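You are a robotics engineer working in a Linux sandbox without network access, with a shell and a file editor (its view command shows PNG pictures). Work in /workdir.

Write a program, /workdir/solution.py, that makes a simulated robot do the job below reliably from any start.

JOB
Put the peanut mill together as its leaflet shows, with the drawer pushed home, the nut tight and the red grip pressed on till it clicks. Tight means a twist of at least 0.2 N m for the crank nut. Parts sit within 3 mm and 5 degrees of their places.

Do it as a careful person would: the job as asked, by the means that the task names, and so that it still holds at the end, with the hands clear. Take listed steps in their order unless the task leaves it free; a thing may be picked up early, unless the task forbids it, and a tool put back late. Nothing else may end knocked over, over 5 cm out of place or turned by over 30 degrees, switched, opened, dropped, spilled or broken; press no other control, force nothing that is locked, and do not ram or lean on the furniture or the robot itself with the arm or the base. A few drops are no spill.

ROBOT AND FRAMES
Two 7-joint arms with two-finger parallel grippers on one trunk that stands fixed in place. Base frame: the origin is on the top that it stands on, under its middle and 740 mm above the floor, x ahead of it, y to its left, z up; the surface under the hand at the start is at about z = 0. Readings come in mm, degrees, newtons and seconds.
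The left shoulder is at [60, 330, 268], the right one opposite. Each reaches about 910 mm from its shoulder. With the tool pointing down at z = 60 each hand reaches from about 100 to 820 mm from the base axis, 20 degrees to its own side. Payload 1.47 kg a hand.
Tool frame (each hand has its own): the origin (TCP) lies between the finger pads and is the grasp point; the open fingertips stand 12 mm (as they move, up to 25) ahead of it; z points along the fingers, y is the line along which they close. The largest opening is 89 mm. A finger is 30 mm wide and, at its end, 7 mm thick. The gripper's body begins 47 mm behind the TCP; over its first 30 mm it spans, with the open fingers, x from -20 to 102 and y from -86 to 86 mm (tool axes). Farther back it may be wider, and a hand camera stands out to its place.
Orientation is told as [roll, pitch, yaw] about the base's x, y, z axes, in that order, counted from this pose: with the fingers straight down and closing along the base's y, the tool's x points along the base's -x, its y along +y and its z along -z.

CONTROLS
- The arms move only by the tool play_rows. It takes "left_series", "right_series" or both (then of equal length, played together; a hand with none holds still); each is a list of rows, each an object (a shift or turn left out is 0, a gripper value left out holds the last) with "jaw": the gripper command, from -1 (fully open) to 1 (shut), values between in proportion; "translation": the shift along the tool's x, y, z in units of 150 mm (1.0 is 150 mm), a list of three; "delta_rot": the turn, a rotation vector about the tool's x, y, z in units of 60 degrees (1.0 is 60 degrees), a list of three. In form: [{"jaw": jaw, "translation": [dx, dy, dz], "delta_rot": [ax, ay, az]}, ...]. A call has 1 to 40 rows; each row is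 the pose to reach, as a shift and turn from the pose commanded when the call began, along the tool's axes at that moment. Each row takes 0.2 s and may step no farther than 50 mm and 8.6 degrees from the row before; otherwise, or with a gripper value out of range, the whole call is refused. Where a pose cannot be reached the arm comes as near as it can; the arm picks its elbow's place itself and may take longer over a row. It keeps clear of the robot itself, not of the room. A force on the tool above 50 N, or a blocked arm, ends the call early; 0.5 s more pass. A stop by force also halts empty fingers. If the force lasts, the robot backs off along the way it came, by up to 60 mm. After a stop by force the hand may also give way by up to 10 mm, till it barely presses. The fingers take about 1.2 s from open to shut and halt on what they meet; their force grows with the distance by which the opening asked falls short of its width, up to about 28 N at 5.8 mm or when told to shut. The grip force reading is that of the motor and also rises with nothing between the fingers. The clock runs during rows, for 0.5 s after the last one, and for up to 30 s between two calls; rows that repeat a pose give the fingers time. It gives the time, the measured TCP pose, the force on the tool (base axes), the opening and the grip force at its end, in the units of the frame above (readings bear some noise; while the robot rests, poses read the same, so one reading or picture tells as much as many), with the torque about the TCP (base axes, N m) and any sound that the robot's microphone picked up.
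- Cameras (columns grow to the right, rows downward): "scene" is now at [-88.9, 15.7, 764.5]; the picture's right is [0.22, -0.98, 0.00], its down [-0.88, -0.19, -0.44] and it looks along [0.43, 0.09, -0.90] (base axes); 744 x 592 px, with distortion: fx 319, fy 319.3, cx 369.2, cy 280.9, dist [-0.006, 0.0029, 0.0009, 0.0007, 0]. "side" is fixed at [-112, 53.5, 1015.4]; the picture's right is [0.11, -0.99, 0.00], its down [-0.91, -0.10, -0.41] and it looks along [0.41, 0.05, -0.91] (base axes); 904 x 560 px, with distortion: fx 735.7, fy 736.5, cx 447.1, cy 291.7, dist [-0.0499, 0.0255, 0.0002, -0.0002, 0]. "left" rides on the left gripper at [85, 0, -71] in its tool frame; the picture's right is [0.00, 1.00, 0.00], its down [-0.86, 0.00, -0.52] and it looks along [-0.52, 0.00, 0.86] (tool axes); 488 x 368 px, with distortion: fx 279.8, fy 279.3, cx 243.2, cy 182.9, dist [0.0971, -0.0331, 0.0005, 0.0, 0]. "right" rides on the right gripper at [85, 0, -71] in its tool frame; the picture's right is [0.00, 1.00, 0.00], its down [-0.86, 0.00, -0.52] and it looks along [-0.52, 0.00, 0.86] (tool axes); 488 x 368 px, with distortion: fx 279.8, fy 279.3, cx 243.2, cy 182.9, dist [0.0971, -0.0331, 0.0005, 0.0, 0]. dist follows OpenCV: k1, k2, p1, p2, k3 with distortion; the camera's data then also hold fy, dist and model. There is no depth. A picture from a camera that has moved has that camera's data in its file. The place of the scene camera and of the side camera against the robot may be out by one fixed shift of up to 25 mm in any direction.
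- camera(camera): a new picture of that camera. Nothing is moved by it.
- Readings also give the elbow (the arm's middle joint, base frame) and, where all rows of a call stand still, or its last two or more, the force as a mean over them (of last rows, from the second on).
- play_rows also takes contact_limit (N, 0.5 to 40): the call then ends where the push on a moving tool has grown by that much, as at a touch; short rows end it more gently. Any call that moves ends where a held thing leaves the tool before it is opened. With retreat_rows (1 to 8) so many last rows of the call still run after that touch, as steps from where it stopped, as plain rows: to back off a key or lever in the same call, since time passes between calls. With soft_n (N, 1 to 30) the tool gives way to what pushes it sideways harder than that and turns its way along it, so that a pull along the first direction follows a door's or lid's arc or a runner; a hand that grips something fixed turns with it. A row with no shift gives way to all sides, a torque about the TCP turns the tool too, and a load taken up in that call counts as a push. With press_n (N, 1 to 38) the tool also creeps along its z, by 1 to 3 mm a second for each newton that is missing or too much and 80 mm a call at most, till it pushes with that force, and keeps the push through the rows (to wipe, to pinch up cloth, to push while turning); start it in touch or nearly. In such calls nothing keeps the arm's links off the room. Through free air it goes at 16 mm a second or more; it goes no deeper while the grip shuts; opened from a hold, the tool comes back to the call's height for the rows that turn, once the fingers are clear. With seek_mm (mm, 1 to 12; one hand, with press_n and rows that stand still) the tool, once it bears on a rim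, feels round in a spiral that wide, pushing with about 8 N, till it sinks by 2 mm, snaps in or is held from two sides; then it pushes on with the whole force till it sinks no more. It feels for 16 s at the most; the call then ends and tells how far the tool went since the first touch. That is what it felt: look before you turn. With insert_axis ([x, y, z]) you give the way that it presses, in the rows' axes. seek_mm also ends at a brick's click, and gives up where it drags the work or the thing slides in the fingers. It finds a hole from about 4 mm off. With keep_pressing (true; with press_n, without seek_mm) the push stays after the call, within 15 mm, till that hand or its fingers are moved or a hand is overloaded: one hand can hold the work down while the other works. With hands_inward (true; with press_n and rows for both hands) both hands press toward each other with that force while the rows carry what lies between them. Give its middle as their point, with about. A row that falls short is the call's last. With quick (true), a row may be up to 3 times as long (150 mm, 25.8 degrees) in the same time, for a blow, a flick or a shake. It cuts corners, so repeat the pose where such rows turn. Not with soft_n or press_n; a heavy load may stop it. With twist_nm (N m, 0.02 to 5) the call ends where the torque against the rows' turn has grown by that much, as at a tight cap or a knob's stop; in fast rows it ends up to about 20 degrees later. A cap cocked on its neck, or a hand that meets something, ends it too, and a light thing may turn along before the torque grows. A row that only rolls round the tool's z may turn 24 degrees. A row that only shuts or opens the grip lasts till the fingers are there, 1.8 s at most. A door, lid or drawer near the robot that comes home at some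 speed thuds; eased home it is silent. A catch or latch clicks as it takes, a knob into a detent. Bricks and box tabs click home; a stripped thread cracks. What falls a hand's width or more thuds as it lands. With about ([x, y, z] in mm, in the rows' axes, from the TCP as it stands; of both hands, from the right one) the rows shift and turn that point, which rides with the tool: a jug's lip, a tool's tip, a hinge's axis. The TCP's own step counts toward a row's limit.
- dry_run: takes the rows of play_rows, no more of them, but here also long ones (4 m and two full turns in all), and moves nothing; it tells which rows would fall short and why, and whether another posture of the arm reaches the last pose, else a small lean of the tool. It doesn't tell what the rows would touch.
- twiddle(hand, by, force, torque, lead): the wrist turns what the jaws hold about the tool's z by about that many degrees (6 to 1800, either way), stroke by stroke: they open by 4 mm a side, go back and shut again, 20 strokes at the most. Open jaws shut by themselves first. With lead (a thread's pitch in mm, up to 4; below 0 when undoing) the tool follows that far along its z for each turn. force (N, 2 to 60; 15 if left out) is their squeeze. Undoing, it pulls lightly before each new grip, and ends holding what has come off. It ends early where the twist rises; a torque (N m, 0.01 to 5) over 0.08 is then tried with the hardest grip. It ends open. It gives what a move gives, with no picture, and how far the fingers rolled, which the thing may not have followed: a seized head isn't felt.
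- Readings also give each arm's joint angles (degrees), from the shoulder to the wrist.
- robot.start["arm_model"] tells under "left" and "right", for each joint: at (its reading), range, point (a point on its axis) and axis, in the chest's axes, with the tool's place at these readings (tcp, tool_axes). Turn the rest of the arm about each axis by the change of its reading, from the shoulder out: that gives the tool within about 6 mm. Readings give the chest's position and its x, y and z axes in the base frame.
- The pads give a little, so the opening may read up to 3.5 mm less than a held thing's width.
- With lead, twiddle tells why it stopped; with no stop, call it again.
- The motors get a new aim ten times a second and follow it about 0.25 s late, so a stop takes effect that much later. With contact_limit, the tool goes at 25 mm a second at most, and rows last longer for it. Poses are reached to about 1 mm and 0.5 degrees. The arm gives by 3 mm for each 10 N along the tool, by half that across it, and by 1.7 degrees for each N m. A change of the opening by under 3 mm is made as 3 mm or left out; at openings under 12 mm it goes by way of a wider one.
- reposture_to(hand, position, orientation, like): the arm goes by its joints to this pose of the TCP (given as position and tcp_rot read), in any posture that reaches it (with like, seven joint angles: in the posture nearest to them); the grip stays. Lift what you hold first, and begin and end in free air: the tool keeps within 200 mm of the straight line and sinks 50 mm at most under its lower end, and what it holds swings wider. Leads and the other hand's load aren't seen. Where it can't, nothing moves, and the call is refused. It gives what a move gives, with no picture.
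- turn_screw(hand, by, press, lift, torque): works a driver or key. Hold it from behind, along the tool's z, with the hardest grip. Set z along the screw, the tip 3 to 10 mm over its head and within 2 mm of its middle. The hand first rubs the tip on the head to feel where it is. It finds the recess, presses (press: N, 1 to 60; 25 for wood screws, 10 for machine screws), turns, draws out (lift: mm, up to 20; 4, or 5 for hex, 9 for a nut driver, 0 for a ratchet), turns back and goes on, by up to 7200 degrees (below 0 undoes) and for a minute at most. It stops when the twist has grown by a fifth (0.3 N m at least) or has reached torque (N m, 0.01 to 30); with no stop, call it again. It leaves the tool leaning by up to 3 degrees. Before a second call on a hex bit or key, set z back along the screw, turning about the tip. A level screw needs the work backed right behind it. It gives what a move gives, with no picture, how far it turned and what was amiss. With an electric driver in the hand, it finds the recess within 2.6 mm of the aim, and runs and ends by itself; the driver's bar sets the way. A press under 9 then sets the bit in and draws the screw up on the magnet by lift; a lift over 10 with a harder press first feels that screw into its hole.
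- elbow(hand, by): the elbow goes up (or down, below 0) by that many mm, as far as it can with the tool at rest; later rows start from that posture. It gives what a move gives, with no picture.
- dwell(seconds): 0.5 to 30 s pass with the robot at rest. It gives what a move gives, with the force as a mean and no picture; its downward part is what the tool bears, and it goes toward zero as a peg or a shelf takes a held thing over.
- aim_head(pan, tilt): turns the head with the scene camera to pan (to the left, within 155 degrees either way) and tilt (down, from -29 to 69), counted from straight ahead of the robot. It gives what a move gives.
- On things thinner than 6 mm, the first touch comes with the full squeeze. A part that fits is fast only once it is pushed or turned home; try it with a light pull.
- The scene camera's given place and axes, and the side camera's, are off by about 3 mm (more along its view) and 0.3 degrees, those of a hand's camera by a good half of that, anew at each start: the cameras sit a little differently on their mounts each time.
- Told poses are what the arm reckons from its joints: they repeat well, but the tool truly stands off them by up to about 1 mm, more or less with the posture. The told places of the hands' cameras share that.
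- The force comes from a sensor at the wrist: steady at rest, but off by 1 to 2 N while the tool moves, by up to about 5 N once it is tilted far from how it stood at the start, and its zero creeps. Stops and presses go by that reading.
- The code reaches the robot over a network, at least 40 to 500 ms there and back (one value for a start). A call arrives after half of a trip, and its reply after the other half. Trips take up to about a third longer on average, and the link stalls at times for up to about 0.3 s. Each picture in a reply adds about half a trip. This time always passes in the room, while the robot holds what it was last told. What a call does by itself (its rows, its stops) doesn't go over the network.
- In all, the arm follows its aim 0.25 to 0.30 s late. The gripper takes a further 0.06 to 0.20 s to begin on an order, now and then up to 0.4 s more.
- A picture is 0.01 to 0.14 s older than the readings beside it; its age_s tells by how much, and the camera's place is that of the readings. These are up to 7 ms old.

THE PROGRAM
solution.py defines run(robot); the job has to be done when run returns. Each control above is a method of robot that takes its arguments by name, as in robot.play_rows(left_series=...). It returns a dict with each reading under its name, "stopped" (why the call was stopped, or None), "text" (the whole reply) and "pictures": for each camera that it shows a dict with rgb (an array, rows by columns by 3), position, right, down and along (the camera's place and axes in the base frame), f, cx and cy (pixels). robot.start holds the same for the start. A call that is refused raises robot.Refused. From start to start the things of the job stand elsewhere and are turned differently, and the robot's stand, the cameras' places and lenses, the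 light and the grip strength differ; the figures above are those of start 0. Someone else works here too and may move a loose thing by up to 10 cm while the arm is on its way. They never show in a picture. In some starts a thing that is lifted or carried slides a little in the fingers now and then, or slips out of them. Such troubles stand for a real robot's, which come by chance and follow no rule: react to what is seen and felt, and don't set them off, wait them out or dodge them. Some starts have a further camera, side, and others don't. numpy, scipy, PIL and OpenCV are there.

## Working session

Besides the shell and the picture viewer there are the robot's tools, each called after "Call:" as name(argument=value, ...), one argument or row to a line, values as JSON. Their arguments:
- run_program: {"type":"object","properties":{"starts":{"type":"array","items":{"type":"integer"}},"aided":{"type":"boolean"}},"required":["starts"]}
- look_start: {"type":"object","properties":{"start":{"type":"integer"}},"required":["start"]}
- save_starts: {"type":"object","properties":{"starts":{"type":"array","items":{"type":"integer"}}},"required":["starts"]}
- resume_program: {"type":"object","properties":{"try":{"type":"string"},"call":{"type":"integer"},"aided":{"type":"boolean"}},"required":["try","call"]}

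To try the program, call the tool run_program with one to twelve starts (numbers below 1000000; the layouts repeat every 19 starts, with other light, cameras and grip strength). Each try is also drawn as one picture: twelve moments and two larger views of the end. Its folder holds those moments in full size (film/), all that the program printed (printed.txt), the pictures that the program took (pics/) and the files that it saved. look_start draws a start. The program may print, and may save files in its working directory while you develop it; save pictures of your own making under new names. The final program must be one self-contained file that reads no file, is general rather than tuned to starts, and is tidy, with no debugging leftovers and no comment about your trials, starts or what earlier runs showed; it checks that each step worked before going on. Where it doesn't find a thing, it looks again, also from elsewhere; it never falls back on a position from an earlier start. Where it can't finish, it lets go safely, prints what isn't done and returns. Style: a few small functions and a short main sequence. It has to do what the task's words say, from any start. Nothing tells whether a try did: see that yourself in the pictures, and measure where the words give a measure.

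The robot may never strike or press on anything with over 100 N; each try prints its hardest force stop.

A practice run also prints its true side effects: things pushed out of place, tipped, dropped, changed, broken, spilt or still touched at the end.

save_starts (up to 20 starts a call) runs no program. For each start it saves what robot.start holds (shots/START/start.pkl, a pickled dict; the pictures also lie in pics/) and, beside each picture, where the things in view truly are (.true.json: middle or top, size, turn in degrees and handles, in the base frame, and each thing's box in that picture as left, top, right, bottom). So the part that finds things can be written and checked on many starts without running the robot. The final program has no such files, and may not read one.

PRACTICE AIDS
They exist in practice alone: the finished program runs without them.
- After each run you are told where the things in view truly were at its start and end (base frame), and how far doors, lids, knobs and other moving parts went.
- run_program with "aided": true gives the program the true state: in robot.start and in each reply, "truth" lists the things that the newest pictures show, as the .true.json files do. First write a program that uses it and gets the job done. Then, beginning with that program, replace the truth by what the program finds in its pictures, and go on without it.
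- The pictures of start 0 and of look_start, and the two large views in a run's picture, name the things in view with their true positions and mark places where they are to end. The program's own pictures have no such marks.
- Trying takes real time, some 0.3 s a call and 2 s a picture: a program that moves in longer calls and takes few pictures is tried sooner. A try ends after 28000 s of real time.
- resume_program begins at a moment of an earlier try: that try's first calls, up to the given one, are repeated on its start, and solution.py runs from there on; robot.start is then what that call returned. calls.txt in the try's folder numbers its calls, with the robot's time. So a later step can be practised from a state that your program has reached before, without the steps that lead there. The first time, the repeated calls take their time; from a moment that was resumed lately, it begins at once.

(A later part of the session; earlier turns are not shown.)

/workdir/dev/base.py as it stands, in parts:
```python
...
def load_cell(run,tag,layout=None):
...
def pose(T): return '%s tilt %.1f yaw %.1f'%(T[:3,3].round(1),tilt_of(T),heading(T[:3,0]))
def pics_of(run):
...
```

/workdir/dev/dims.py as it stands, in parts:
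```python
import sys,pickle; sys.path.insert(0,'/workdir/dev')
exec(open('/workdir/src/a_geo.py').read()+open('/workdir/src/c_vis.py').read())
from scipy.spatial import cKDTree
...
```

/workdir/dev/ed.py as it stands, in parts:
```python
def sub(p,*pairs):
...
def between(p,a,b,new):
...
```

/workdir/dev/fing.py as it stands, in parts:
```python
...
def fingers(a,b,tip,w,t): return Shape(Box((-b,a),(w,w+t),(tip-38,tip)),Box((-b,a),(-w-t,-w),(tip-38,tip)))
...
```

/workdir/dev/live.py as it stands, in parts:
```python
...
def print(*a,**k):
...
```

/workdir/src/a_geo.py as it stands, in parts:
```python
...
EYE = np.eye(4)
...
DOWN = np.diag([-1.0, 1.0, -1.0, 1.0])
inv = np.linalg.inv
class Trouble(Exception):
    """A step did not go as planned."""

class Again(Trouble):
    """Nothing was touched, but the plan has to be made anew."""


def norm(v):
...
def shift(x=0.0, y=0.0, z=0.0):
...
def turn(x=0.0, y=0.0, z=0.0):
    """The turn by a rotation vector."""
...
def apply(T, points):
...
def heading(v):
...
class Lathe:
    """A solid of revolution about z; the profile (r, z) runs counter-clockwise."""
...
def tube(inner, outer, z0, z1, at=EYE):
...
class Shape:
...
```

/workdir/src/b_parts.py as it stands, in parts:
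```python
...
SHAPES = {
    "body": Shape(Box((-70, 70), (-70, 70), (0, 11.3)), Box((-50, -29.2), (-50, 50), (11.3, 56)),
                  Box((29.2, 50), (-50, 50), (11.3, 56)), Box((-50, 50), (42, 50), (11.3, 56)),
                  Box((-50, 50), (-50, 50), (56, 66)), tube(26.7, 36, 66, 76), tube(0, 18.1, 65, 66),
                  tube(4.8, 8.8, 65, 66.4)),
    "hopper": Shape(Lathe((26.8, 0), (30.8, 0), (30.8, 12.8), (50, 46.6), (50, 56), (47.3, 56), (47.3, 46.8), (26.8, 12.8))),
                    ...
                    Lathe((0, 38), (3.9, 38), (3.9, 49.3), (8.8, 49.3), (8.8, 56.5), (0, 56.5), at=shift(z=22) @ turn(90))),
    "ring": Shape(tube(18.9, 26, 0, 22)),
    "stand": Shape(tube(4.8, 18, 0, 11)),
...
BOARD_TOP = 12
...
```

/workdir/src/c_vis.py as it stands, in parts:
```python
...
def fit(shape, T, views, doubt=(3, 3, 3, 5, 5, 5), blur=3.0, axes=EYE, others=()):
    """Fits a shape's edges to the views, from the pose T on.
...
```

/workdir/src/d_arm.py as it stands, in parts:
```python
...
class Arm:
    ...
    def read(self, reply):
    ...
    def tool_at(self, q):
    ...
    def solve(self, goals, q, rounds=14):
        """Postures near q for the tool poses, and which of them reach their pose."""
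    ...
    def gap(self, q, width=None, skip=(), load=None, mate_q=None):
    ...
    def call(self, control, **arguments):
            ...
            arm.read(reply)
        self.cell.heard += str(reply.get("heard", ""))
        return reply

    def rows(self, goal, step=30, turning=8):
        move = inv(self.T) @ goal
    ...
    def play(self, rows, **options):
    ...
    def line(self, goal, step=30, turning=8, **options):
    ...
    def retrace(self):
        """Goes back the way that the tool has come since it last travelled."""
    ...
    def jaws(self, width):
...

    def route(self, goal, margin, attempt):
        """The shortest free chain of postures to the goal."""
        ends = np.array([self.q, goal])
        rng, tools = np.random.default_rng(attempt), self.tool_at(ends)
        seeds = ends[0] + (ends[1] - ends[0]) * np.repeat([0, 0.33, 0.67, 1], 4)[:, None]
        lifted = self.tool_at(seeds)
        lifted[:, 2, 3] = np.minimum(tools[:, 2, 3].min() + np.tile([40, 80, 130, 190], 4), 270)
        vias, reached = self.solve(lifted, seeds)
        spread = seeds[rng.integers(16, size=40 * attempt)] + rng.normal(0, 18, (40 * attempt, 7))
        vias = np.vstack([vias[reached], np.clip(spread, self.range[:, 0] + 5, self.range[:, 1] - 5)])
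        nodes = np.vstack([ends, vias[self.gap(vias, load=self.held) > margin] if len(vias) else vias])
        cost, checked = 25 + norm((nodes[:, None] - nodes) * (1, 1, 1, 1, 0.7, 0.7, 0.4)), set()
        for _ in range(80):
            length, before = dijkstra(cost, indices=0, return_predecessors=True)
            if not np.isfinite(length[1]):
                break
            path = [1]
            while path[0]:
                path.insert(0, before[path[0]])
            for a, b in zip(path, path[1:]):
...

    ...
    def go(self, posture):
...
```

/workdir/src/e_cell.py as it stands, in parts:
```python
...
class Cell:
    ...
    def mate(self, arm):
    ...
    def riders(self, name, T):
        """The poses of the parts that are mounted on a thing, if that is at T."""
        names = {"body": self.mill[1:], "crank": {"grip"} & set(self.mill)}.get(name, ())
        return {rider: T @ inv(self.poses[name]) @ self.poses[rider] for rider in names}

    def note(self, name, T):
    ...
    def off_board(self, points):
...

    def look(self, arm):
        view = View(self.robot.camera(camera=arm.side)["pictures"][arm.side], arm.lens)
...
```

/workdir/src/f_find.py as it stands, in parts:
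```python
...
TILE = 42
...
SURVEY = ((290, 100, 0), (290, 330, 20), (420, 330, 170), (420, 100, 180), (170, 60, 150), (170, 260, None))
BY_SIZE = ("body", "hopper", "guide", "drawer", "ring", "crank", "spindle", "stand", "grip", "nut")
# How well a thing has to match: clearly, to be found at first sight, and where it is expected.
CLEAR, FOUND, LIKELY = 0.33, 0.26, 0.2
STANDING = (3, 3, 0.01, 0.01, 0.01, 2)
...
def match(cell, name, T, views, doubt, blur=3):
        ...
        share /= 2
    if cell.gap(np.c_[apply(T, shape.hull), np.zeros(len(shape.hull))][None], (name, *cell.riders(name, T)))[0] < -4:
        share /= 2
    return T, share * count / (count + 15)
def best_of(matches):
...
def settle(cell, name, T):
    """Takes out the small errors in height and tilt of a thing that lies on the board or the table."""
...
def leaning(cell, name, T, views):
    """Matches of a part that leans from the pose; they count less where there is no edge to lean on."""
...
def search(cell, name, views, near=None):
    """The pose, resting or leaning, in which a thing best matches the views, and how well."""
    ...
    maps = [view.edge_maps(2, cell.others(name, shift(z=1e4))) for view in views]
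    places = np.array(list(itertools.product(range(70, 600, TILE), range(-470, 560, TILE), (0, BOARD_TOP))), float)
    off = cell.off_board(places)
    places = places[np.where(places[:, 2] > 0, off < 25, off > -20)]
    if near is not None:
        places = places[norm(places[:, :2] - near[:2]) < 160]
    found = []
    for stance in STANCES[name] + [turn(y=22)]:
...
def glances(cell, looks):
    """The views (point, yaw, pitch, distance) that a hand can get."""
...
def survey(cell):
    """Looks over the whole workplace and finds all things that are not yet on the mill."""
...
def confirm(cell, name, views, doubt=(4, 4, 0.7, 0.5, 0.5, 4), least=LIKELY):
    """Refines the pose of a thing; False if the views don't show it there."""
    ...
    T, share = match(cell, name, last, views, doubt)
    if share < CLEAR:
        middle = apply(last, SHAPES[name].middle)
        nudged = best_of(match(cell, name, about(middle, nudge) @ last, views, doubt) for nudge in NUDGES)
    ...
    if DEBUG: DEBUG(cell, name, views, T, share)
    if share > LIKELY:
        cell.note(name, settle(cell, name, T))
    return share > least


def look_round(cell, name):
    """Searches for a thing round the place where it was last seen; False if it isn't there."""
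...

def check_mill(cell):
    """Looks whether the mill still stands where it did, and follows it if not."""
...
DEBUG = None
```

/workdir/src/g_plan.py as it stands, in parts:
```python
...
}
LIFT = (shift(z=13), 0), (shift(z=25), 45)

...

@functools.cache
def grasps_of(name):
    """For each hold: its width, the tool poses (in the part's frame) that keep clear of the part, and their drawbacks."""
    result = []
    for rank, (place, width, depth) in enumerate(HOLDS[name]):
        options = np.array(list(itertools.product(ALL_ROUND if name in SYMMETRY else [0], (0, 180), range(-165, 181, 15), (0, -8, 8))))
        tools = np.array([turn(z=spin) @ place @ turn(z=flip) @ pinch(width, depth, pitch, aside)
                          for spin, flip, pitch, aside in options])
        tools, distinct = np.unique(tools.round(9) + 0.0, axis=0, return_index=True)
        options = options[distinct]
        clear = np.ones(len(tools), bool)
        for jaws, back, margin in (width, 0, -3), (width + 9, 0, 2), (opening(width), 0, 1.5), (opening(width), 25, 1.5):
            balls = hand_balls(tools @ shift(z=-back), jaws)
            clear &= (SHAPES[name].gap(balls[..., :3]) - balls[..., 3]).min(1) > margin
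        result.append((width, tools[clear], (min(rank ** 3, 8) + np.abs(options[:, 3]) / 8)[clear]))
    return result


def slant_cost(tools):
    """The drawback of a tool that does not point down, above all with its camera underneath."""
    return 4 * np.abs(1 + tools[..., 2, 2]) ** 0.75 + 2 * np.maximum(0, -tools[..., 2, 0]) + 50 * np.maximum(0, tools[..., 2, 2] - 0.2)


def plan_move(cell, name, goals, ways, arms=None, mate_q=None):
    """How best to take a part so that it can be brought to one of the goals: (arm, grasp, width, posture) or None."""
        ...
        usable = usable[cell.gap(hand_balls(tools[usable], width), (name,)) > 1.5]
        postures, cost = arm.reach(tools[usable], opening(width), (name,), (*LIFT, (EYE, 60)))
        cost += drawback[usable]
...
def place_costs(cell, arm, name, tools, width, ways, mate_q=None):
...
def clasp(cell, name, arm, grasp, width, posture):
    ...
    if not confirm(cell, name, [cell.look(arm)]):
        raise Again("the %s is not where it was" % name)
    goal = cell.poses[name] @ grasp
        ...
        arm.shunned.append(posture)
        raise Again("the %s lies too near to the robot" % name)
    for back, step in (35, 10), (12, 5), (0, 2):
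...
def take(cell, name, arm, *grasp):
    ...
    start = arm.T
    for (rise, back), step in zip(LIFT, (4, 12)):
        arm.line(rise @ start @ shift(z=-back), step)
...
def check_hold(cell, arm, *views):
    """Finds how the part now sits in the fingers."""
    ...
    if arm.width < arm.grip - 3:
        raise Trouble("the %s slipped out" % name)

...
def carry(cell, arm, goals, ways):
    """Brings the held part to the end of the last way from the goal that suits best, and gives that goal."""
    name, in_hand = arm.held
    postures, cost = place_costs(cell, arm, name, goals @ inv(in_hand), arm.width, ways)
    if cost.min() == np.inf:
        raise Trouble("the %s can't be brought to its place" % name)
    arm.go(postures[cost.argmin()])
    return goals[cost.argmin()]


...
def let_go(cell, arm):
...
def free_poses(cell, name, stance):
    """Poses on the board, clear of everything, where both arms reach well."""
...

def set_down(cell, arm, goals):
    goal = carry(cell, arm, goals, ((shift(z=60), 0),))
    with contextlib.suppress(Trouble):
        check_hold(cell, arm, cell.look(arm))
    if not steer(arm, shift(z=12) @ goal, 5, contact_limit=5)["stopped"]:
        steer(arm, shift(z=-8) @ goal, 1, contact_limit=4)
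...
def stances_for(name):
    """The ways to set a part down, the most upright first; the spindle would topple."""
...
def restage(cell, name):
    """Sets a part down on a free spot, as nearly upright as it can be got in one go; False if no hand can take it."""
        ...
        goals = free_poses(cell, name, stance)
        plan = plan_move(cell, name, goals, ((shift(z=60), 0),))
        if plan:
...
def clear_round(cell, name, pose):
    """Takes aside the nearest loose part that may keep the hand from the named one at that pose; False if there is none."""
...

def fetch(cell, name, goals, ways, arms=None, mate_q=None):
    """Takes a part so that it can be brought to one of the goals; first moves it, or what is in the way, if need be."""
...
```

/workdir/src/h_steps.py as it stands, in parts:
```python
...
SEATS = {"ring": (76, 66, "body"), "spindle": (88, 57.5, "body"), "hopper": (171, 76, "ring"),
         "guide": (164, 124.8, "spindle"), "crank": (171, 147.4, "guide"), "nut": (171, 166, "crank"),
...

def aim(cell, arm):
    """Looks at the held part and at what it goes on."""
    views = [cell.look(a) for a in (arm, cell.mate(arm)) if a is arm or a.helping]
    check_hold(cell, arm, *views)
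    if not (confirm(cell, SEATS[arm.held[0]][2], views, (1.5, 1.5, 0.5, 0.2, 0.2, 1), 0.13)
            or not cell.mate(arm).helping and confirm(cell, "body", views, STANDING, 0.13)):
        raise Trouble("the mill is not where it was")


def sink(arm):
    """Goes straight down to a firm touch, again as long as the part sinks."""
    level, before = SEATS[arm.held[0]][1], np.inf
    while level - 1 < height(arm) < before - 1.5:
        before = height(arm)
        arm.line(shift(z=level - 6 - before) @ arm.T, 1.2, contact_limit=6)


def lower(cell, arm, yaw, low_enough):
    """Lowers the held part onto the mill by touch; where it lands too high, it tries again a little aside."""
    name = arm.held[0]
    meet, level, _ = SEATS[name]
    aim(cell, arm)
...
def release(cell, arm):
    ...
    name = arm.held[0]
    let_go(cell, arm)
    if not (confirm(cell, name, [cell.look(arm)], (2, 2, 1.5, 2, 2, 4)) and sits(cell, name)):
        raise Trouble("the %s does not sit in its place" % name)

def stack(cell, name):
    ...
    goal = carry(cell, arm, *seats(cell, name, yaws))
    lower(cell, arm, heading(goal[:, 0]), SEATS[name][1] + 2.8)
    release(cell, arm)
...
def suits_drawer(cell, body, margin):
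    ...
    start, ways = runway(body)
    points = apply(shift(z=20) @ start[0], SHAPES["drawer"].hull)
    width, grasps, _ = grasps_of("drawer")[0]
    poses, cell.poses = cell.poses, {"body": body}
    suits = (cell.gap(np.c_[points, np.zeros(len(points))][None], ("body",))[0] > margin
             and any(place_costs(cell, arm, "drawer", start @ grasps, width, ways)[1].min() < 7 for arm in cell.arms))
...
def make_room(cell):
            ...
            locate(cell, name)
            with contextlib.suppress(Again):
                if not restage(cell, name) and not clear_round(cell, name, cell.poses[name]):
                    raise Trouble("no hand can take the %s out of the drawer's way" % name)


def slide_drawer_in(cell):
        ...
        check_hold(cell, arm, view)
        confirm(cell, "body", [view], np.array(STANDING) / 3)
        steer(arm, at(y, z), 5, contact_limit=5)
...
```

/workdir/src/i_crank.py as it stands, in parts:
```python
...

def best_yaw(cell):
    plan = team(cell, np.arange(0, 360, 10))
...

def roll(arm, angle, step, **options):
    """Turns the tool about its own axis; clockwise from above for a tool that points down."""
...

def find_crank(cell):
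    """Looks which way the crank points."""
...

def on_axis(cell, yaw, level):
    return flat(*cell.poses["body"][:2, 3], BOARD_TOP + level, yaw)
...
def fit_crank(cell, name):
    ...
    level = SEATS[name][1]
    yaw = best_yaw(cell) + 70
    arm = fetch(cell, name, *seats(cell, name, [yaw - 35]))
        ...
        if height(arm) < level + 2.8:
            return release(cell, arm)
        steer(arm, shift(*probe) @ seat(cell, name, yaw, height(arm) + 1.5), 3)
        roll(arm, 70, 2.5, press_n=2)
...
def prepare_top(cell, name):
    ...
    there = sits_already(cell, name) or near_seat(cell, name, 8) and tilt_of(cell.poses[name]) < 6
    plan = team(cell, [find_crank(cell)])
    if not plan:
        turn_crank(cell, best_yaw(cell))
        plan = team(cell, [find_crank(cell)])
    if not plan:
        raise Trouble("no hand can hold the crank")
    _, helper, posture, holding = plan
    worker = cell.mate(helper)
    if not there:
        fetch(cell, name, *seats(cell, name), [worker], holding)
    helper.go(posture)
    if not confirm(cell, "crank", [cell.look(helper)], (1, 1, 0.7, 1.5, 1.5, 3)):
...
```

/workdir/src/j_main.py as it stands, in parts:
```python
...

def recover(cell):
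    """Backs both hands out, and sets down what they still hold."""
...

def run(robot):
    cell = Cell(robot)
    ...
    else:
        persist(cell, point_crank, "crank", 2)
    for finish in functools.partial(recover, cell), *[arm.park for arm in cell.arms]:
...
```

```bash
cd /workdir; for s in 65 69 71; do echo == $s; awk '/clasp drawer/{p=1} p{print} /DONE drawer/{exit}' runs/039_start$s/log.txt | grep -v "search\|width" | cut -c1-130 | head -32; done
```

```text
== 65
163 clasp drawer right tilt 0/0 [306.44 239.01  12.  ] tilt 0.0 yaw 146.0
174   confirm drawer 0.58 [ 0.7 -1.2 -0.5]
189   hold drawer 0.58 189 [-1.4  0.3  1.2] [ 0. -0.  1.]
196   hold drawer 0.58 196 [ 0.   0.  -0.7] [-0. -0. -0.]
196   confirm body 0.06 [ 0.3 -0.1 -0. ]
200   hold drawer 0.57 200 [-0.4 -0.5  0.1] [ 0. -0.  0.]
200   confirm body 0.26 [ 3.8 -0.   0. ]
205   touch drawer h 12.6 miss [-10.5 -50.   -0.9] F [ 0.  -0.2 -0.9]
207   hold drawer 0.55 207 [-0.3  0.2 -0.2] [ 0. -0.  0.]
210   touch drawer h 14.5 miss [ -9.9 -50.2  -0.2] F [-0.5 -0.9 -0.9]
212   hold drawer 0.54 212 [ 1.  -0.2  0.4] [ 0. -0.  0.]
215   touch drawer h 14.5 miss [-10.5 -51.3   0.4] F [-0.8 -0.7 -0.9]
217   hold drawer 0.55 217 [-1.   0.2 -0.3] [-0. -0. -0.]
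220   touch drawer h 14.7 miss [ -9.  -48.1   0.6] F [-0.3 -1.1  0.2]
222   hold drawer 0.19 222 slid 0.48 222 [0.5 0.  7.9] [  0. -10.  -0.]
228   touch drawer h 12.1 miss [-10.1 -49.9  -0.4] F [ 0.6 -0.8  0.4]
230   hold drawer 0.49 230 [0.6 0.  0.3] [0. 0. 0.]
230 drawer, attempt 1: the drawer does not go into the opening
235 set_down drawer
241   hold drawer 0.57 241 [ 0.7 -0.   0.1] [-0.  0.  0.]
248   touch drawer h -0.1 miss [0.3 0.4 7.9] F [-0.4 -0.3 -0.2]
256   confirm body 0.63 [-4.8 -1.3 -0. ]
260   confirm drawer 0.49 [-0.2  0.8 -0.7]
260 clasp drawer right tilt 0/0 [277.64  36.26  12.  ] tilt 0.0 yaw 150.2
263   confirm drawer 0.59 [-0.3 -0.9 -0.8]
277   hold drawer 0.59 277 [0.2 0.1 1. ] [ 0. -0.  1.]
283   hold drawer 0.59 283 [-0.5 -0.2 -0.7] [-0. -0. -0.]
283   confirm body 0.13 [ 0.9 -0.1 -0. ]
287   touch drawer h 33.7 miss [0.9 0.1 8.7] F [ 0.5 -1.   0.7]
287 drawer, attempt 2: the drawer slipped out
298   confirm body 0.61 [ 0.2  0.4 -0. ]
298 survey
== 69
130 clasp drawer right tilt 0/0 [291.18 191.55  12.  ] tilt 0.0 yaw 64.4
134   confirm drawer 0.58 [-1.6  1.8 -0.8]
145   hold drawer 0.51 145 [-0.3  0.2  0.2] [-0. -1. -0.]
148   hold drawer 0.54 148 [-0.1  0.1 -0.2] [-0.  0.  0.]
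148   confirm body 0.03 [-0.2  0.5 -0. ]
152   hold drawer 0.56 152 [ 0.4  0.  -0.4] [-0.  0. -0.]
152   confirm body 0.28 [ 0.2 -0.2  0. ]
156   touch drawer h 13.6 miss [46.2 26.3  0.1] F [ 0.1  0.2 -0.7]
157   hold drawer 0.53 157 [-0.4 -0.1  0.3] [ 0. -0.  0.]
160   touch drawer h 14.7 miss [45.8 26.3 -0. ] F [ 0.1  0.1 -1. ]
161   hold drawer 0.53 161 [0.  0.2 0.5] [0. 0. 0.]
164   touch drawer h 13.7 miss [46.3 26.5 -0.4] F [ 0.4  0.2 -1.2]
164   hold drawer 0.51 164 [ 0.1 -0.1  2.8] [ 0. -2. -0.]
167   touch drawer h 14.6 miss [45.7 25.3  0.5] F [ 0.  -0.4 -0.8]
168   hold drawer 0.54 168 [-0.7  0.   0.5] [ 0. -1. -0.]
171   touch drawer h 13.2 miss [46.1 25.2  0.7] F [0.9 0.4 0. ]
172   hold drawer 0.53 172 [ 0.4 -0.2 -0.1] [-0. -0. -0.]
172 drawer, attempt 1: the drawer does not go into the opening
178 set_down drawer
180   hold drawer 0.6 180 [ 0.4 -0.1  2.5] [ 0.  2. -0.]
186   touch drawer h 0.6 miss [ 0.4 -0.1  8.6] F [-0.1 -0.1  0.6]
194   confirm body 0.63 [-1.   0.2 -0. ]
196   confirm drawer 0.52 [ 0.5  0.4 -1.1]
196 clasp drawer right tilt 0/0 [310.92 120.22  12.  ] tilt 0.0 yaw 150.2
197   confirm drawer 0.59 [-0.6 -0.3 -0.5]
209   hold drawer 0.58 209 [-0.2  0.2  0. ] [-0. -1.  0.]
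211   hold drawer 0.52 211 [ 0.1  0.  -0.1] [-0.  0. -0.]
211   confirm body 0.06 [-0.3  0.5  0. ]
214   hold drawer 0.55 214 [-0.   0.5  0.1] [-0. -0. -0.]
214   confirm body 0.26 [0.2 3.8 0. ]
219   touch drawer h 14.7 miss [44.7 19.5  1.2] F [ 0.4  0.  -0.6]
221   hold drawer 0.54 221 [-0.1 -0.2 -0.3] [ 0. -0.  0.]
== 71
147 clasp drawer left tilt 0/0 [201.63 -59.57  12.  ] tilt 0.0 yaw 168.1
153   confirm drawer 0.56 [-0.3 -1.3 -0.9]
166   hold drawer 0.52 166 [-0.8  0.5  0.7] [ 0. -0. -0.]
171   hold drawer 0.54 171 [-0.2 -0.2  1.9] [-0. -0. -0.]
171   confirm body 0.05 [-0.2 -0.2 -0. ]
175   hold drawer 0.53 175 [ 0.5 -0.4 -1.5] [-0.  0. -0.]
175   confirm body 0.26 [-0.4 -0.2  0. ]
180   touch drawer h 13.8 miss [ 32.7 -41.    0.3] F [ 0.5 -0.8 -1. ]
181   hold drawer 0.5 181 [ 0.4  0.2 -0.7] [ 0. -0.  0.]
184   touch drawer h 14.6 miss [ 32.5 -41.7  -0.1] F [ 0.4 -0.8 -1. ]
185   hold drawer 0.53 185 [ 0.2 -0.1 -0. ] [-0. -0. -0.]
188   touch drawer h 14.5 miss [ 33.1 -41.4   0.4] F [ 0.5 -0.3 -0.9]
189   hold drawer 0.52 189 [-0.3 -0.1 -0.3] [ 0. -0.  0.]
192   touch drawer h 14.6 miss [ 32.4 -41.7   0.5] F [ 0.3 -0.5 -1. ]
193   hold drawer 0.52 193 [0.3 0.3 0.6] [-0. -0.  0.]
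196   touch drawer h 12.2 miss [ 33.  -41.1  -0.3] F [ 0.6 -0.7 -0.9]
197   hold drawer 0.51 197 [ 0.1 -0.3 -0.6] [-0. -0. -0.]
197 drawer, attempt 1: the drawer does not go into the opening
204 set_down drawer
209   hold drawer 0.57 209 [-0.1 -0.2  0.6] [ 0. -0.  0.]
215   touch drawer h -0.1 miss [ 0.5 -0.2  7.9] F [ 0.3 -0.6  0.5]
222   confirm body 0.58 [ 0.1  0.1 -0. ]
227   confirm drawer 0.49 [ 0.2 -0.6 -0.6]
227 clasp drawer left tilt 0/0 [261.2   81.48  12.  ] tilt 0.0 yaw 29.7
231   confirm drawer 0.56 [-0.3  0.2 -1.2]
243   hold drawer 0.56 243 [-0.6  0.1  0.6] [ 0. -1.  0.]
248   hold drawer 0.53 248 [ 0.2  0.2 -0.5] [ 0.  0. -0.]
248   confirm body 0.11 [-0.2 -0.1 -0. ]
252   hold drawer 0.54 252 [-0.3  0.2  0.2] [-0. -0. -0.]
252   confirm body 0.00 [0. 0. 0.]
280   line left miss 6.1 [ 0.7 -0.8  0.1] stopped
292   confirm body 0.56 [-0.2  0.2 -0. ]
```

```bash
cd /workdir; ls runs/039_start71/o* runs/039_start69/o* | head -20 | tr '\n' ' '; grep TRUE runs/039_start{69,71}/log.txt | grep -v ring; python - <<'E'
exec(open('/workdir/dev/base.py').read())
for r in '039_start69','039_start71':
    print(r,pose(load_cell(r,'body').poses['body']),pose(load_cell(r,'trouble_1').poses['body']),pose(load_cell(r,'drawer').poses['body']))
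    print([p for p in pics_of(r) if 140<p[0]<200])
E
```

```text
runs/039_start69/o000_body_148.jpg runs/039_start69/o001_body_211.jpg runs/039_start69/o002_body_214.jpg runs/039_start69/o003_spindle_524.jpg runs/039_start71/o000_body_171.jpg runs/039_start71/o001_body_175.jpg runs/039_start71/o002_body_248.jpg runs/039_start71/o003_body_252.jpg runs/039_start69/log.txt:94  TRUE body (337 -41 12.0 t0 y114)
runs/039_start69/log.txt:266  TRUE body (337 -41 12.0 t0 y114) drawer(-0 -20 12.5 t0 y0)
runs/039_start69/log.txt:541  TRUE body (337 -41 12.0 t0 y114) spindle(0 0 57.5 t0 y105) hopper(0 0 76.0 t0 y-50) guide(0 0 124.8 t0 y-127)
runs/039_start69/log.txt:604  TRUE body (337 -41 12.0 t0 y114) spindle(0 -0 57.5 t1 y88) hopper(1 2 76.0 t0 y-49) guide(0 1 124.8 t0 y-127) crank(-1 1 147.7 t6 y-32)
runs/039_start69/log.txt:781  TRUE body (337 -41 12.0 t0 y114) spindle(1 -1 57.5 t1 y81) guide(2 -1 124.8 t0 y-129) crank(1 0 146.6 t1 y-33) nut(3 -1 160.0 t1 y17)
runs/039_start69/log.txt:876  TRUE body (337 -41 12.0 t0 y114) spindle(2 -2 57.5 t1 y82) crank(0 -1 146.6 t1 y-33) nut(2 -2 160.0 t1 y18) grip(59 -38 155.0 t1 y-40)
runs/039_start69/log.txt:928  TRUE body (337 -41 12.0 t0 y114) spindle(0 0 57.5 t0 y114) crank(-2 -0 147.0 t0 y0) nut(0 0 160.0 t0 y50) grip(69 -1 156.0 t0 y-7)
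runs/039_start71/log.txt:110  TRUE body (395 -13 12.0 t0 y44)
runs/039_start71/log.txt:292  TRUE body (395 -13 12.0 t0 y44) drawer(1 -20 12.5 t0 y-0)
runs/039_start71/log.txt:504  TRUE body (395 -13 12.0 t0 y44) spindle(1 1 57.5 t1 y-124) hopper(1 -1 76.0 t0 y20) guide(0 -1 124.8 t0 y-119)
runs/039_start71/log.txt:558  TRUE body (395 -13 12.0 t0 y44) spindle(1 -1 57.5 t1 y-166) hopper(1 -1 76.0 t0 y20) guide(0 -1 124.8 t0 y-119) crank(0 0 147.7 t6 y-106)
runs/039_start71/log.txt:746  TRUE body (395 -13 12.0 t0 y44) spindle(2 -1 57.5 t2 y-170) guide(-1 -2 124.8 t0 y-124) crank(0 -1 147.2 t2 y-108) nut(-0 -4 160.0 t2 y-170)
runs/039_start71/log.txt:853  TRUE body (395 -13 12.0 t0 y44) spindle(1 -1 57.5 t1 y-170) crank(1 0 147.6 t1 y-109) nut(0 -1 160.0 t1 y-170) grip(-22 -66 155.0 t1 y155)
runs/039_start71/log.txt:948  TRUE body (395 -13 12.0 t0 y44) spindle(0 0 57.5 t1 y-60) crank(-0 -1 147.6 t1 y1) nut(2 -1 160.0 t1 y-61) grip(70 1 155.0 t1 y-95)
039_start69 [336.8 -41.1  12. ] tilt 0.0 yaw 113.9 [337.2 -42.2  12. ] tilt 0.0 yaw 119.8 [336.2 -41.5  12. ] tilt 0.0 yaw 113.8
[(144.9, '075_right'), (148.2, '078_right'), (151.6, '081_right'), (157.1, '086_right'), (160.9, '091_right'), (164.6, '095_right'), (168.3, '099_right'), (172.0, '104_right'), (180.0, '112_right'), (193.6, '120_right'), (195.7, '122_right'), (197.4, '124_right')]
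039_start71 [395.6 -13.2  12. ] tilt 0.0 yaw 44.2 [395.4 -13.   12. ] tilt 0.0 yaw 38.1 [395.2 -12.7  12. ] tilt 0.0 yaw 44.3
[(140.7, '062_scene'), (143.5, '064_left'), (146.8, '066_left'), (152.7, '069_left'), (165.8, '079_left'), (171.0, '082_left'), (174.8, '085_left'), (181.0, '091_left'), (185.2, '095_left'), (189.2, '099_left'), (193.2, '104_left'), (197.3, '108_left')]
```

View /workdir/runs/039_start71/o001_body_175.jpg

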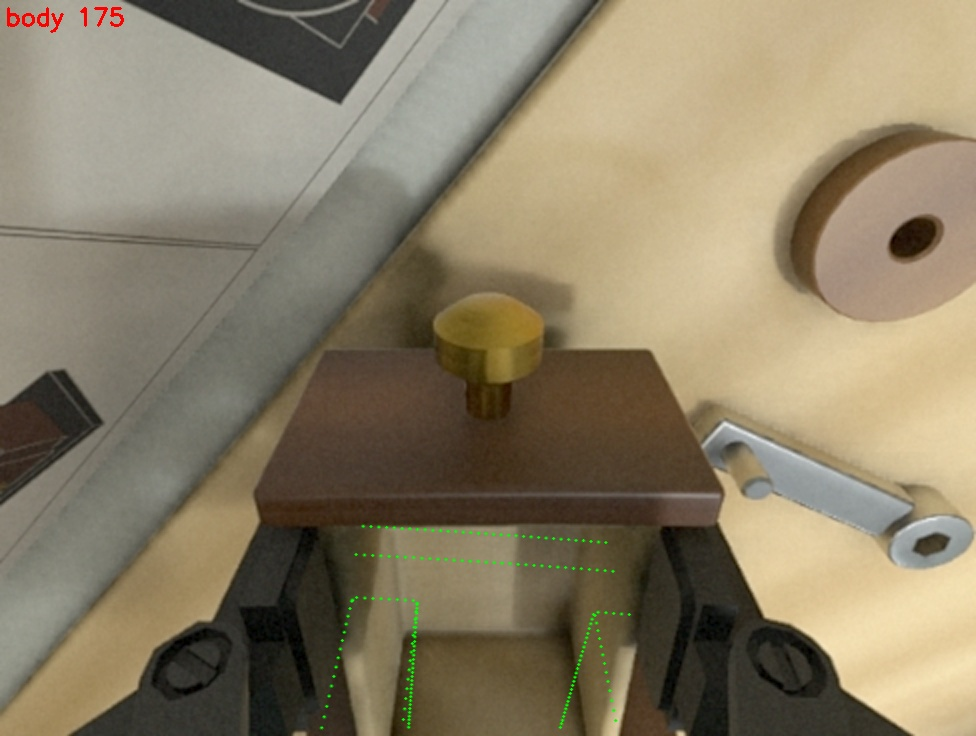

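```bash
cd /workdir; cp -r src src_039; cat dev/ed.py; cat > /tmp/e1.py <<'E'
import sys; sys.path.insert(0,'/workdir/dev')
from ed import *
sub('src/a_geo.py',('''class Again(Trouble):
    """Nothing was touched, but the plan has to be made anew."""
''','''class Slipped(Trouble):
    """A part has left the fingers."""
'''))
sub('src/b_parts.py',('Shape(tube(18.9, 26, 0, 22))','Shape(Lathe((18.7, 0), (24.9, 0), (26, 1.1), (26, 20.9), (24.9, 22), (18.7, 22)))'))
sub('src/d_arm.py',
('''        self.cell.heard += str(reply.get("heard", ""))
''','''        self.cell.heard += str(reply.get("heard", ""))
        if self.held and "left the tool" in (reply["stopped"] or ""):
            raise Slipped("the %s slipped out" % self.held[0])
'''))
between('src/d_arm.py','    def route(self','            length, before = dijkstra','''    def route(self, goal, margin, attempt):
        """The shortest free chain of postures to the goal; a load is kept as low as can be."""
        ends = np.array([self.q, goal])
        rng, tools = np.random.default_rng(attempt), self.tool_at(ends)
        shares, rises = (8, (0, 25, 55, 95, 140, 190)) if self.held else (4, (40, 80, 130, 190))
        seeds = ends[0] + (ends[1] - ends[0]) * np.repeat(np.linspace(0, 1, shares), len(rises))[:, None]
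        lifted = self.tool_at(seeds)
        lifted[:, 2, 3] = np.minimum(tools[:, 2, 3].min() + np.tile(rises, shares), 270)
        vias, reached = self.solve(lifted, seeds)
        spread = seeds[rng.integers(len(seeds), size=40 * attempt)] + rng.normal(0, 18, (40 * attempt, 7))
        vias = np.vstack([vias[reached], np.clip(spread, self.range[:, 0] + 5, self.range[:, 1] - 5)])
        nodes = np.vstack([ends, vias[self.gap(vias, load=self.held) > margin] if len(vias) else vias])
        cost, checked = 25 + norm((nodes[:, None] - nodes) * (1, 1, 1, 1, 0.7, 0.7, 0.4)), set()
        if self.held:
            places = (self.tool_at(nodes) @ self.held[1])[:, :3, 3]
            z = places[:, 2] / 90
            cost += (norm(places[:, None] - places) + cost) * (z[:, None] ** 2 + z[:, None] * z + z ** 2) / 3
        for _ in range(300 if self.held else 80):
''')
sub('src/f_find.py',
('''    if cell.gap(np.c_[apply(T, shape.hull), np.zeros(len(shape.hull))][None], (name, *cell.riders(name, T)))[0] < -4:
''','''    if cell.depth_in(name, T, (name, *cell.mill[1:])) > 4:
'''),
('''    if share < CLEAR:
        middle = apply(last''','''    if share < CLEAR and doubt[0] > 2:
        middle = apply(last'''),
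('''    if share > LIKELY:
        cell.note(name, settle(cell, name, T))
    return share > least''','''    if share > max(least, LIKELY):
        cell.note(name, settle(cell, name, T))
    return share > least'''),
('''    places = np.array(list(itertools.product(range(70, 600, TILE), range(-470, 560, TILE), (0, BOARD_TOP))), float)
    off = cell.off_board(places)
    places = places[np.where(places[:, 2] > 0, off < 25, off > -20)]
    if near is not None:
        places = places[norm(places[:, :2] - near[:2]) < 160]
''','''    places = np.array(list(itertools.product(range(-98, 760, TILE), range(-596, 820, TILE), (0, BOARD_TOP))), float)
    off = cell.off_board(places)
    wanted = off < 140 if near is None else norm(places[:, :2] - near[:2]) < 160
    places = places[wanted & np.where(places[:, 2] > 0, off < 25, off > -20)]
'''),
('''BY_SIZE =''','''OUTSKIRTS = ((600, 380), (600, -380), (370, 600), (370, -520), (20, 130), (20, -130), (610, 620), (130, 620))
BY_SIZE ='''))
between('src/f_find.py','def look_round(','def check_mill','''def look_round(cell, name, middle=None):
    """Searches for a thing round a place, or round the one where it was last seen; False if it isn't there."""
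    starts, least = [], FOUND
    if middle is None:
        last, least = cell.poses[name], LIKELY
        starts, middle = [last, shift(z=8) @ last], apply(last, SHAPES[name].middle)
    views = glances(cell, [(middle, yaw, 15, 300) for yaw in (0, 120, 240)])
    T, share = best_of([(EYE, 0)] + [found for start in starts for found in leaning(cell, name, start, views)])
    if share < CLEAR:
        T, share = best_of([(T, share), search(cell, name, views, middle)])
    if share > least:
        cell.note(name, settle(cell, name, T))
    return share > least


def locate(cell, name):
    """Makes sure where a loose thing is now: looks at its place, round it, all over the board, and beyond that."""
    if name in cell.poses:
        views = glances(cell, [(apply(cell.poses[name], SHAPES[name].middle), None, 18, 260)])
        if not confirm(cell, name, views, least=FOUND) and not look_round(cell, name):
            del cell.poses[name]
    if name not in cell.poses:
        survey(cell)
    if name not in cell.poses and not any(look_round(cell, name, np.array([x, y, 0])) for x, y in OUTSKIRTS):
        raise Trouble("the %s is nowhere to be seen" % name)


''')
sub('src/e_cell.py',('''    def look(self, arm):''','''    def depth_in(self, name, T, skip):
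        """How deep a thing at that pose would reach into its surroundings."""
        return -self.gap(np.pad(apply(T, SHAPES[name].hull), ((0, 0), (0, 1)))[None], skip)[0]

    def look(self, arm):'''),
('''        return {rider: T @ inv(self.poses[name]) @ self.poses[rider] for rider in names}''','''        return {rider: T @ inv(self.poses[name]) @ self.poses[rider] for rider in names}'''))
sub('src/g_plan.py',
('LIFT = (shift(z=13), 0), (shift(z=25), 45)','LIFT = (shift(z=13), 0), (shift(z=22), 15)'),
('(*LIFT, (EYE, 60)))','(*LIFT, (EYE, 60)), mate_q)'),
('raise Again("the %s is not where','raise Trouble("the %s is not where'),
('raise Again("the %s lies','raise Trouble("the %s lies'),
('zip(LIFT, (4, 12))','zip(LIFT, (4, 8))'),
('raise Trouble("the %s slipped out" % name)','raise Slipped("the %s slipped out" % name)'),
('''    postures, cost = place_costs(cell, arm, name, goals @ inv(in_hand), arm.width, ways)
    if cost.min() == np.inf:
        raise Trouble("the %s can't be brought to its place" % name)
    arm.go(postures[cost.argmin()])
    return goals[cost.argmin()]
''','''    for rise in 0, 2.5:
        postures, cost = place_costs(cell, arm, name, shift(z=rise) @ goals @ inv(in_hand), arm.width, ways)
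        if cost.min() < np.inf:
            arm.go(postures[cost.argmin()])
            return goals[cost.argmin()]
    raise Trouble("the %s can't be brought to its place" % name)
'''),
('''def set_down(cell, arm, goals):
    goal = carry(cell, arm, goals, ((shift(z=60), 0),))
    with contextlib.suppress(Trouble):
        check_hold(cell, arm, cell.look(arm))
''','''def set_down(cell, arm, goals):
    goal = carry(cell, arm, goals, ((shift(z=35), 0),))
    with contextlib.suppress(Trouble):
        check_hold(cell, arm, cell.look(arm))
'''),
('plan_move(cell, name, goals, ((shift(z=60), 0),))','plan_move(cell, name, goals, ((shift(z=35), 0),))'))
between('src/g_plan.py','def fetch(',None,'''def stage(cell, name, goals, ways, arms=None, mate_q=None):
    """Plans how to take a part so that it can be brought to a goal; first moves it, or what is in the way, if need be."""
    for attempt in range(8):
        locate(cell, name)
        plan = plan_move(cell, name, goals, ways, arms, mate_q)
        if plan:
            return plan
        if attempt % 2 and clear_round(cell, name, goals[0]):
            continue
        if not restage(cell, name) and not clear_round(cell, name, cell.poses[name]):
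            break
    raise Trouble("no hand can take the %s in a way that suits its place" % name)


def fetch(cell, name, goals, ways):
    """Takes a part so that it can be brought to one of the goals, and gives the arm that holds it."""
    plan = stage(cell, name, goals, ways)
    take(cell, name, *plan)
    return plan[0]
''')
between('src/h_steps.py','def aim(','def lower(','''def aim(cell, arm):
    """Looks at the held part and at what it goes on."""
    views = [cell.look(a) for a in (arm, cell.mate(arm)) if a is arm or a.helping]
    check_hold(cell, arm, *views)
    marks = [SEATS[arm.held[0]][2]] + ["body"] * (not cell.mate(arm).helping)
    if not any(confirm(cell, mark, views, (1.5, 1.5, 0.5, 0.2, 0.2, 1), 0.13) for mark in marks) and arm.T[2, 2] < -0.7:
        raise Trouble("the mill is not where it was")


def sink(arm):
    """Goes down to a firm touch, again as long as the part sinks. The ring is left to centre itself on the way."""
    level, before = SEATS[arm.held[0]][1], np.inf
    while level - 1 < height(arm) < before - 1:
        before = height(arm)
        if arm.held[0] == "ring":
            arm.play([{}] * 15, press_n=4, soft_n=1, insert_axis=list(-arm.T[2, :3]))
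        else:
            arm.line(shift(z=level - 6 - before) @ arm.T, 1.2, contact_limit=6)


''')
sub('src/h_steps.py',
('lower(cell, arm, heading(goal[:, 0]), SEATS[name][1] + 2.8)','lower(cell, arm, heading(goal[:, 0]), SEATS[name][1] + (6 if name == "ring" else 3.5))'),
('''            with contextlib.suppress(Again):
                if not restage(cell, name) and not clear_round(cell, name, cell.poses[name]):
                    raise Trouble("no hand can take the %s out of the drawer's way" % name)
''','''            if not restage(cell, name) and not clear_round(cell, name, cell.poses[name]):
                raise Trouble("no hand can take the %s out of the drawer's way" % name)
'''),
('confirm(cell, "body", [view], np.array(STANDING) / 3)','confirm(cell, "body", [view], np.array(STANDING) / 3, CLEAR)'),
('''    points = apply(shift(z=20) @ start[0], SHAPES["drawer"].hull)
''',''),
('''(cell.gap(np.c_[points, np.zeros(len(points))][None], ("body",))[0] > margin''','''(cell.depth_in("drawer", shift(z=20) @ start[0], ("body",)) < -margin'''))
between('src/i_crank.py','def find_crank(','def on_axis','''@functools.cache
def crank_with(*mounted):
    """The shape of the crank with what is mounted on it."""
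    places = {"nut": shift(z=NUT_HOME - SEATS["crank"][1]), "grip": shift(PIN, 0, 8.4)}
    return Shape(*SHAPES["crank"].solids, *[Lathe(*SHAPES[name].solids[0].profile, at=places[name]) for name in mounted])


def find_crank(cell):
    """Looks which way the crank points."""
    yaw, droop = heading(cell.poses["crank"][:, 0]), turn(y=1 if "nut" in cell.mill else 5)
    shape, views = crank_with(*[name for name in cell.mill if name in ("nut", "grip")]), []
    for side, angles in (None, (0, -6, 6)), (yaw + 90, range(0, 360, 8)):
        views += glances(cell, [(seat(cell, "crank", 0)[:3, 3], side, 18, 220)])
        T, share, _ = best_of(fit(shape, seat(cell, "crank", yaw + a) @ droop, views, (2, 2, 1, 2, 2, 4)) for a in angles)
        if DEBUG: print("crank share", share)
        if share > FOUND:
            cell.note("crank", T)
            return heading(T[:, 0])
    raise Trouble("the crank is not on the spindle")


''')
between('src/i_crank.py','def best_yaw(','def roll(','''def best_team(cell):
    plan = team(cell, np.arange(0, 360, 10))
    if not plan:
        raise Trouble("the two hands can't work together at the crank")
    return plan


''')
sub('src/i_crank.py',('yaw = best_yaw(cell) + 70','yaw = best_team(cell)[0] + 70'),
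('''            return release(cell, arm)
''','''            let_go(cell, arm)
            return find_crank(cell)
'''),
('''    plan = team(cell, [find_crank(cell)])
    if not plan:
        turn_crank(cell, best_yaw(cell))
        plan = team(cell, [find_crank(cell)])
    if not plan:
        raise Trouble("no hand can hold the crank")
''','''    plan = team(cell, [find_crank(cell)])
    if not plan:
        plan = best_team(cell)
        turn_crank(cell, plan[0])
'''),
('''    if not there:
        fetch(cell, name, *seats(cell, name), [worker], holding)
''','''    taking = None if there else stage(cell, name, *seats(cell, name), [worker], holding)
'''),
('''    if not there:
        lower(''','''    if taking:
        take(cell, name, *taking)
        lower('''))
between('src/j_main.py','def recover(','def run(','''def landing(cell, name, T):
    """Where a part comes to lie if it falls straight down from that pose."""
    if name in SEATS and SEATS[name][2] in cell.mill and norm((T - seat(cell, name, 0))[:2, 3]) < 8:
        return seat(cell, name, heading(T[:, 0]))
    while cell.depth_in(name, T, (name,)) < 0:
        T = shift(z=-1) @ T
    return T


def back_out(cell, arm):
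    """Takes a hand out of whatever it was doing."""
    if arm.held and arm.width < arm.grip - 3:
        cell.poses[arm.held[0]], arm.held = landing(cell, arm.held[0], arm.T @ arm.held[1]), None
    if not arm.held:
        arm.jaws(arm.width + 14)
    arm.retrace()
    arm.helping = False


def put_away(cell, arm):
    """Sets a held part down on a free spot, or else right where it is."""
    name, in_hand = arm.held
    for stance in *stances_for(name), DOWN @ in_hand:
        with contextlib.suppress(Trouble):
            return set_down(cell, arm, free_poses(cell, name, stance))
        if arm.width < arm.grip - 3:
            return back_out(cell, arm)
    arm.line(shift(z=-arm.T[2, 3]) @ arm.T, 6, contact_limit=4)
    let_go(cell, arm)


def recover(cell):
    """Frees both hands."""
    for arm in sorted(cell.arms, key=lambda a: a.helping):
        back_out(cell, arm)
    for arm in cell.arms:
        if arm.held:
            put_away(cell, arm)
        arm.spread()


def persist(cell, step, name, patience=8):
    """Does a step, starting it over when something goes wrong; tells whether it got done."""
    for attempt in itertools.count():
        try:
            if attempt:
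                recover(cell)
            if cell.mill:
                check_mill(cell)
            step(cell, name)
            return True
        except (Trouble, cell.robot.Refused) as trouble:
            print("%s, attempt %d: %s" % (name, attempt + 1, trouble))
            patience -= 0.3 if isinstance(trouble, Slipped) else 1
            if patience <= 0:
                return False


''')
sub('src/j_main.py',('persist(cell, point_crank, "crank", 2)','persist(cell, point_crank, "crank", 3)'))
E
python /tmp/e1.py; grep -n "Again\|best_yaw" src/*.py dev/mock.py dev/live.py
```

```text
def sub(p,*pairs):
    p='/workdir/'+p; s=open(p).read()
    for a,b in pairs:
        assert s.count(a)==1,(p,a,s.count(a))
        s=s.replace(a,b)
    open(p,'w').write(s)
def between(p,a,b,new):
    p='/workdir/'+p; s=open(p).read(); i=s.index(a); j=s.index(b,i) if b else len(s); open(p,'w').write(s[:i]+new+s[j:])
```

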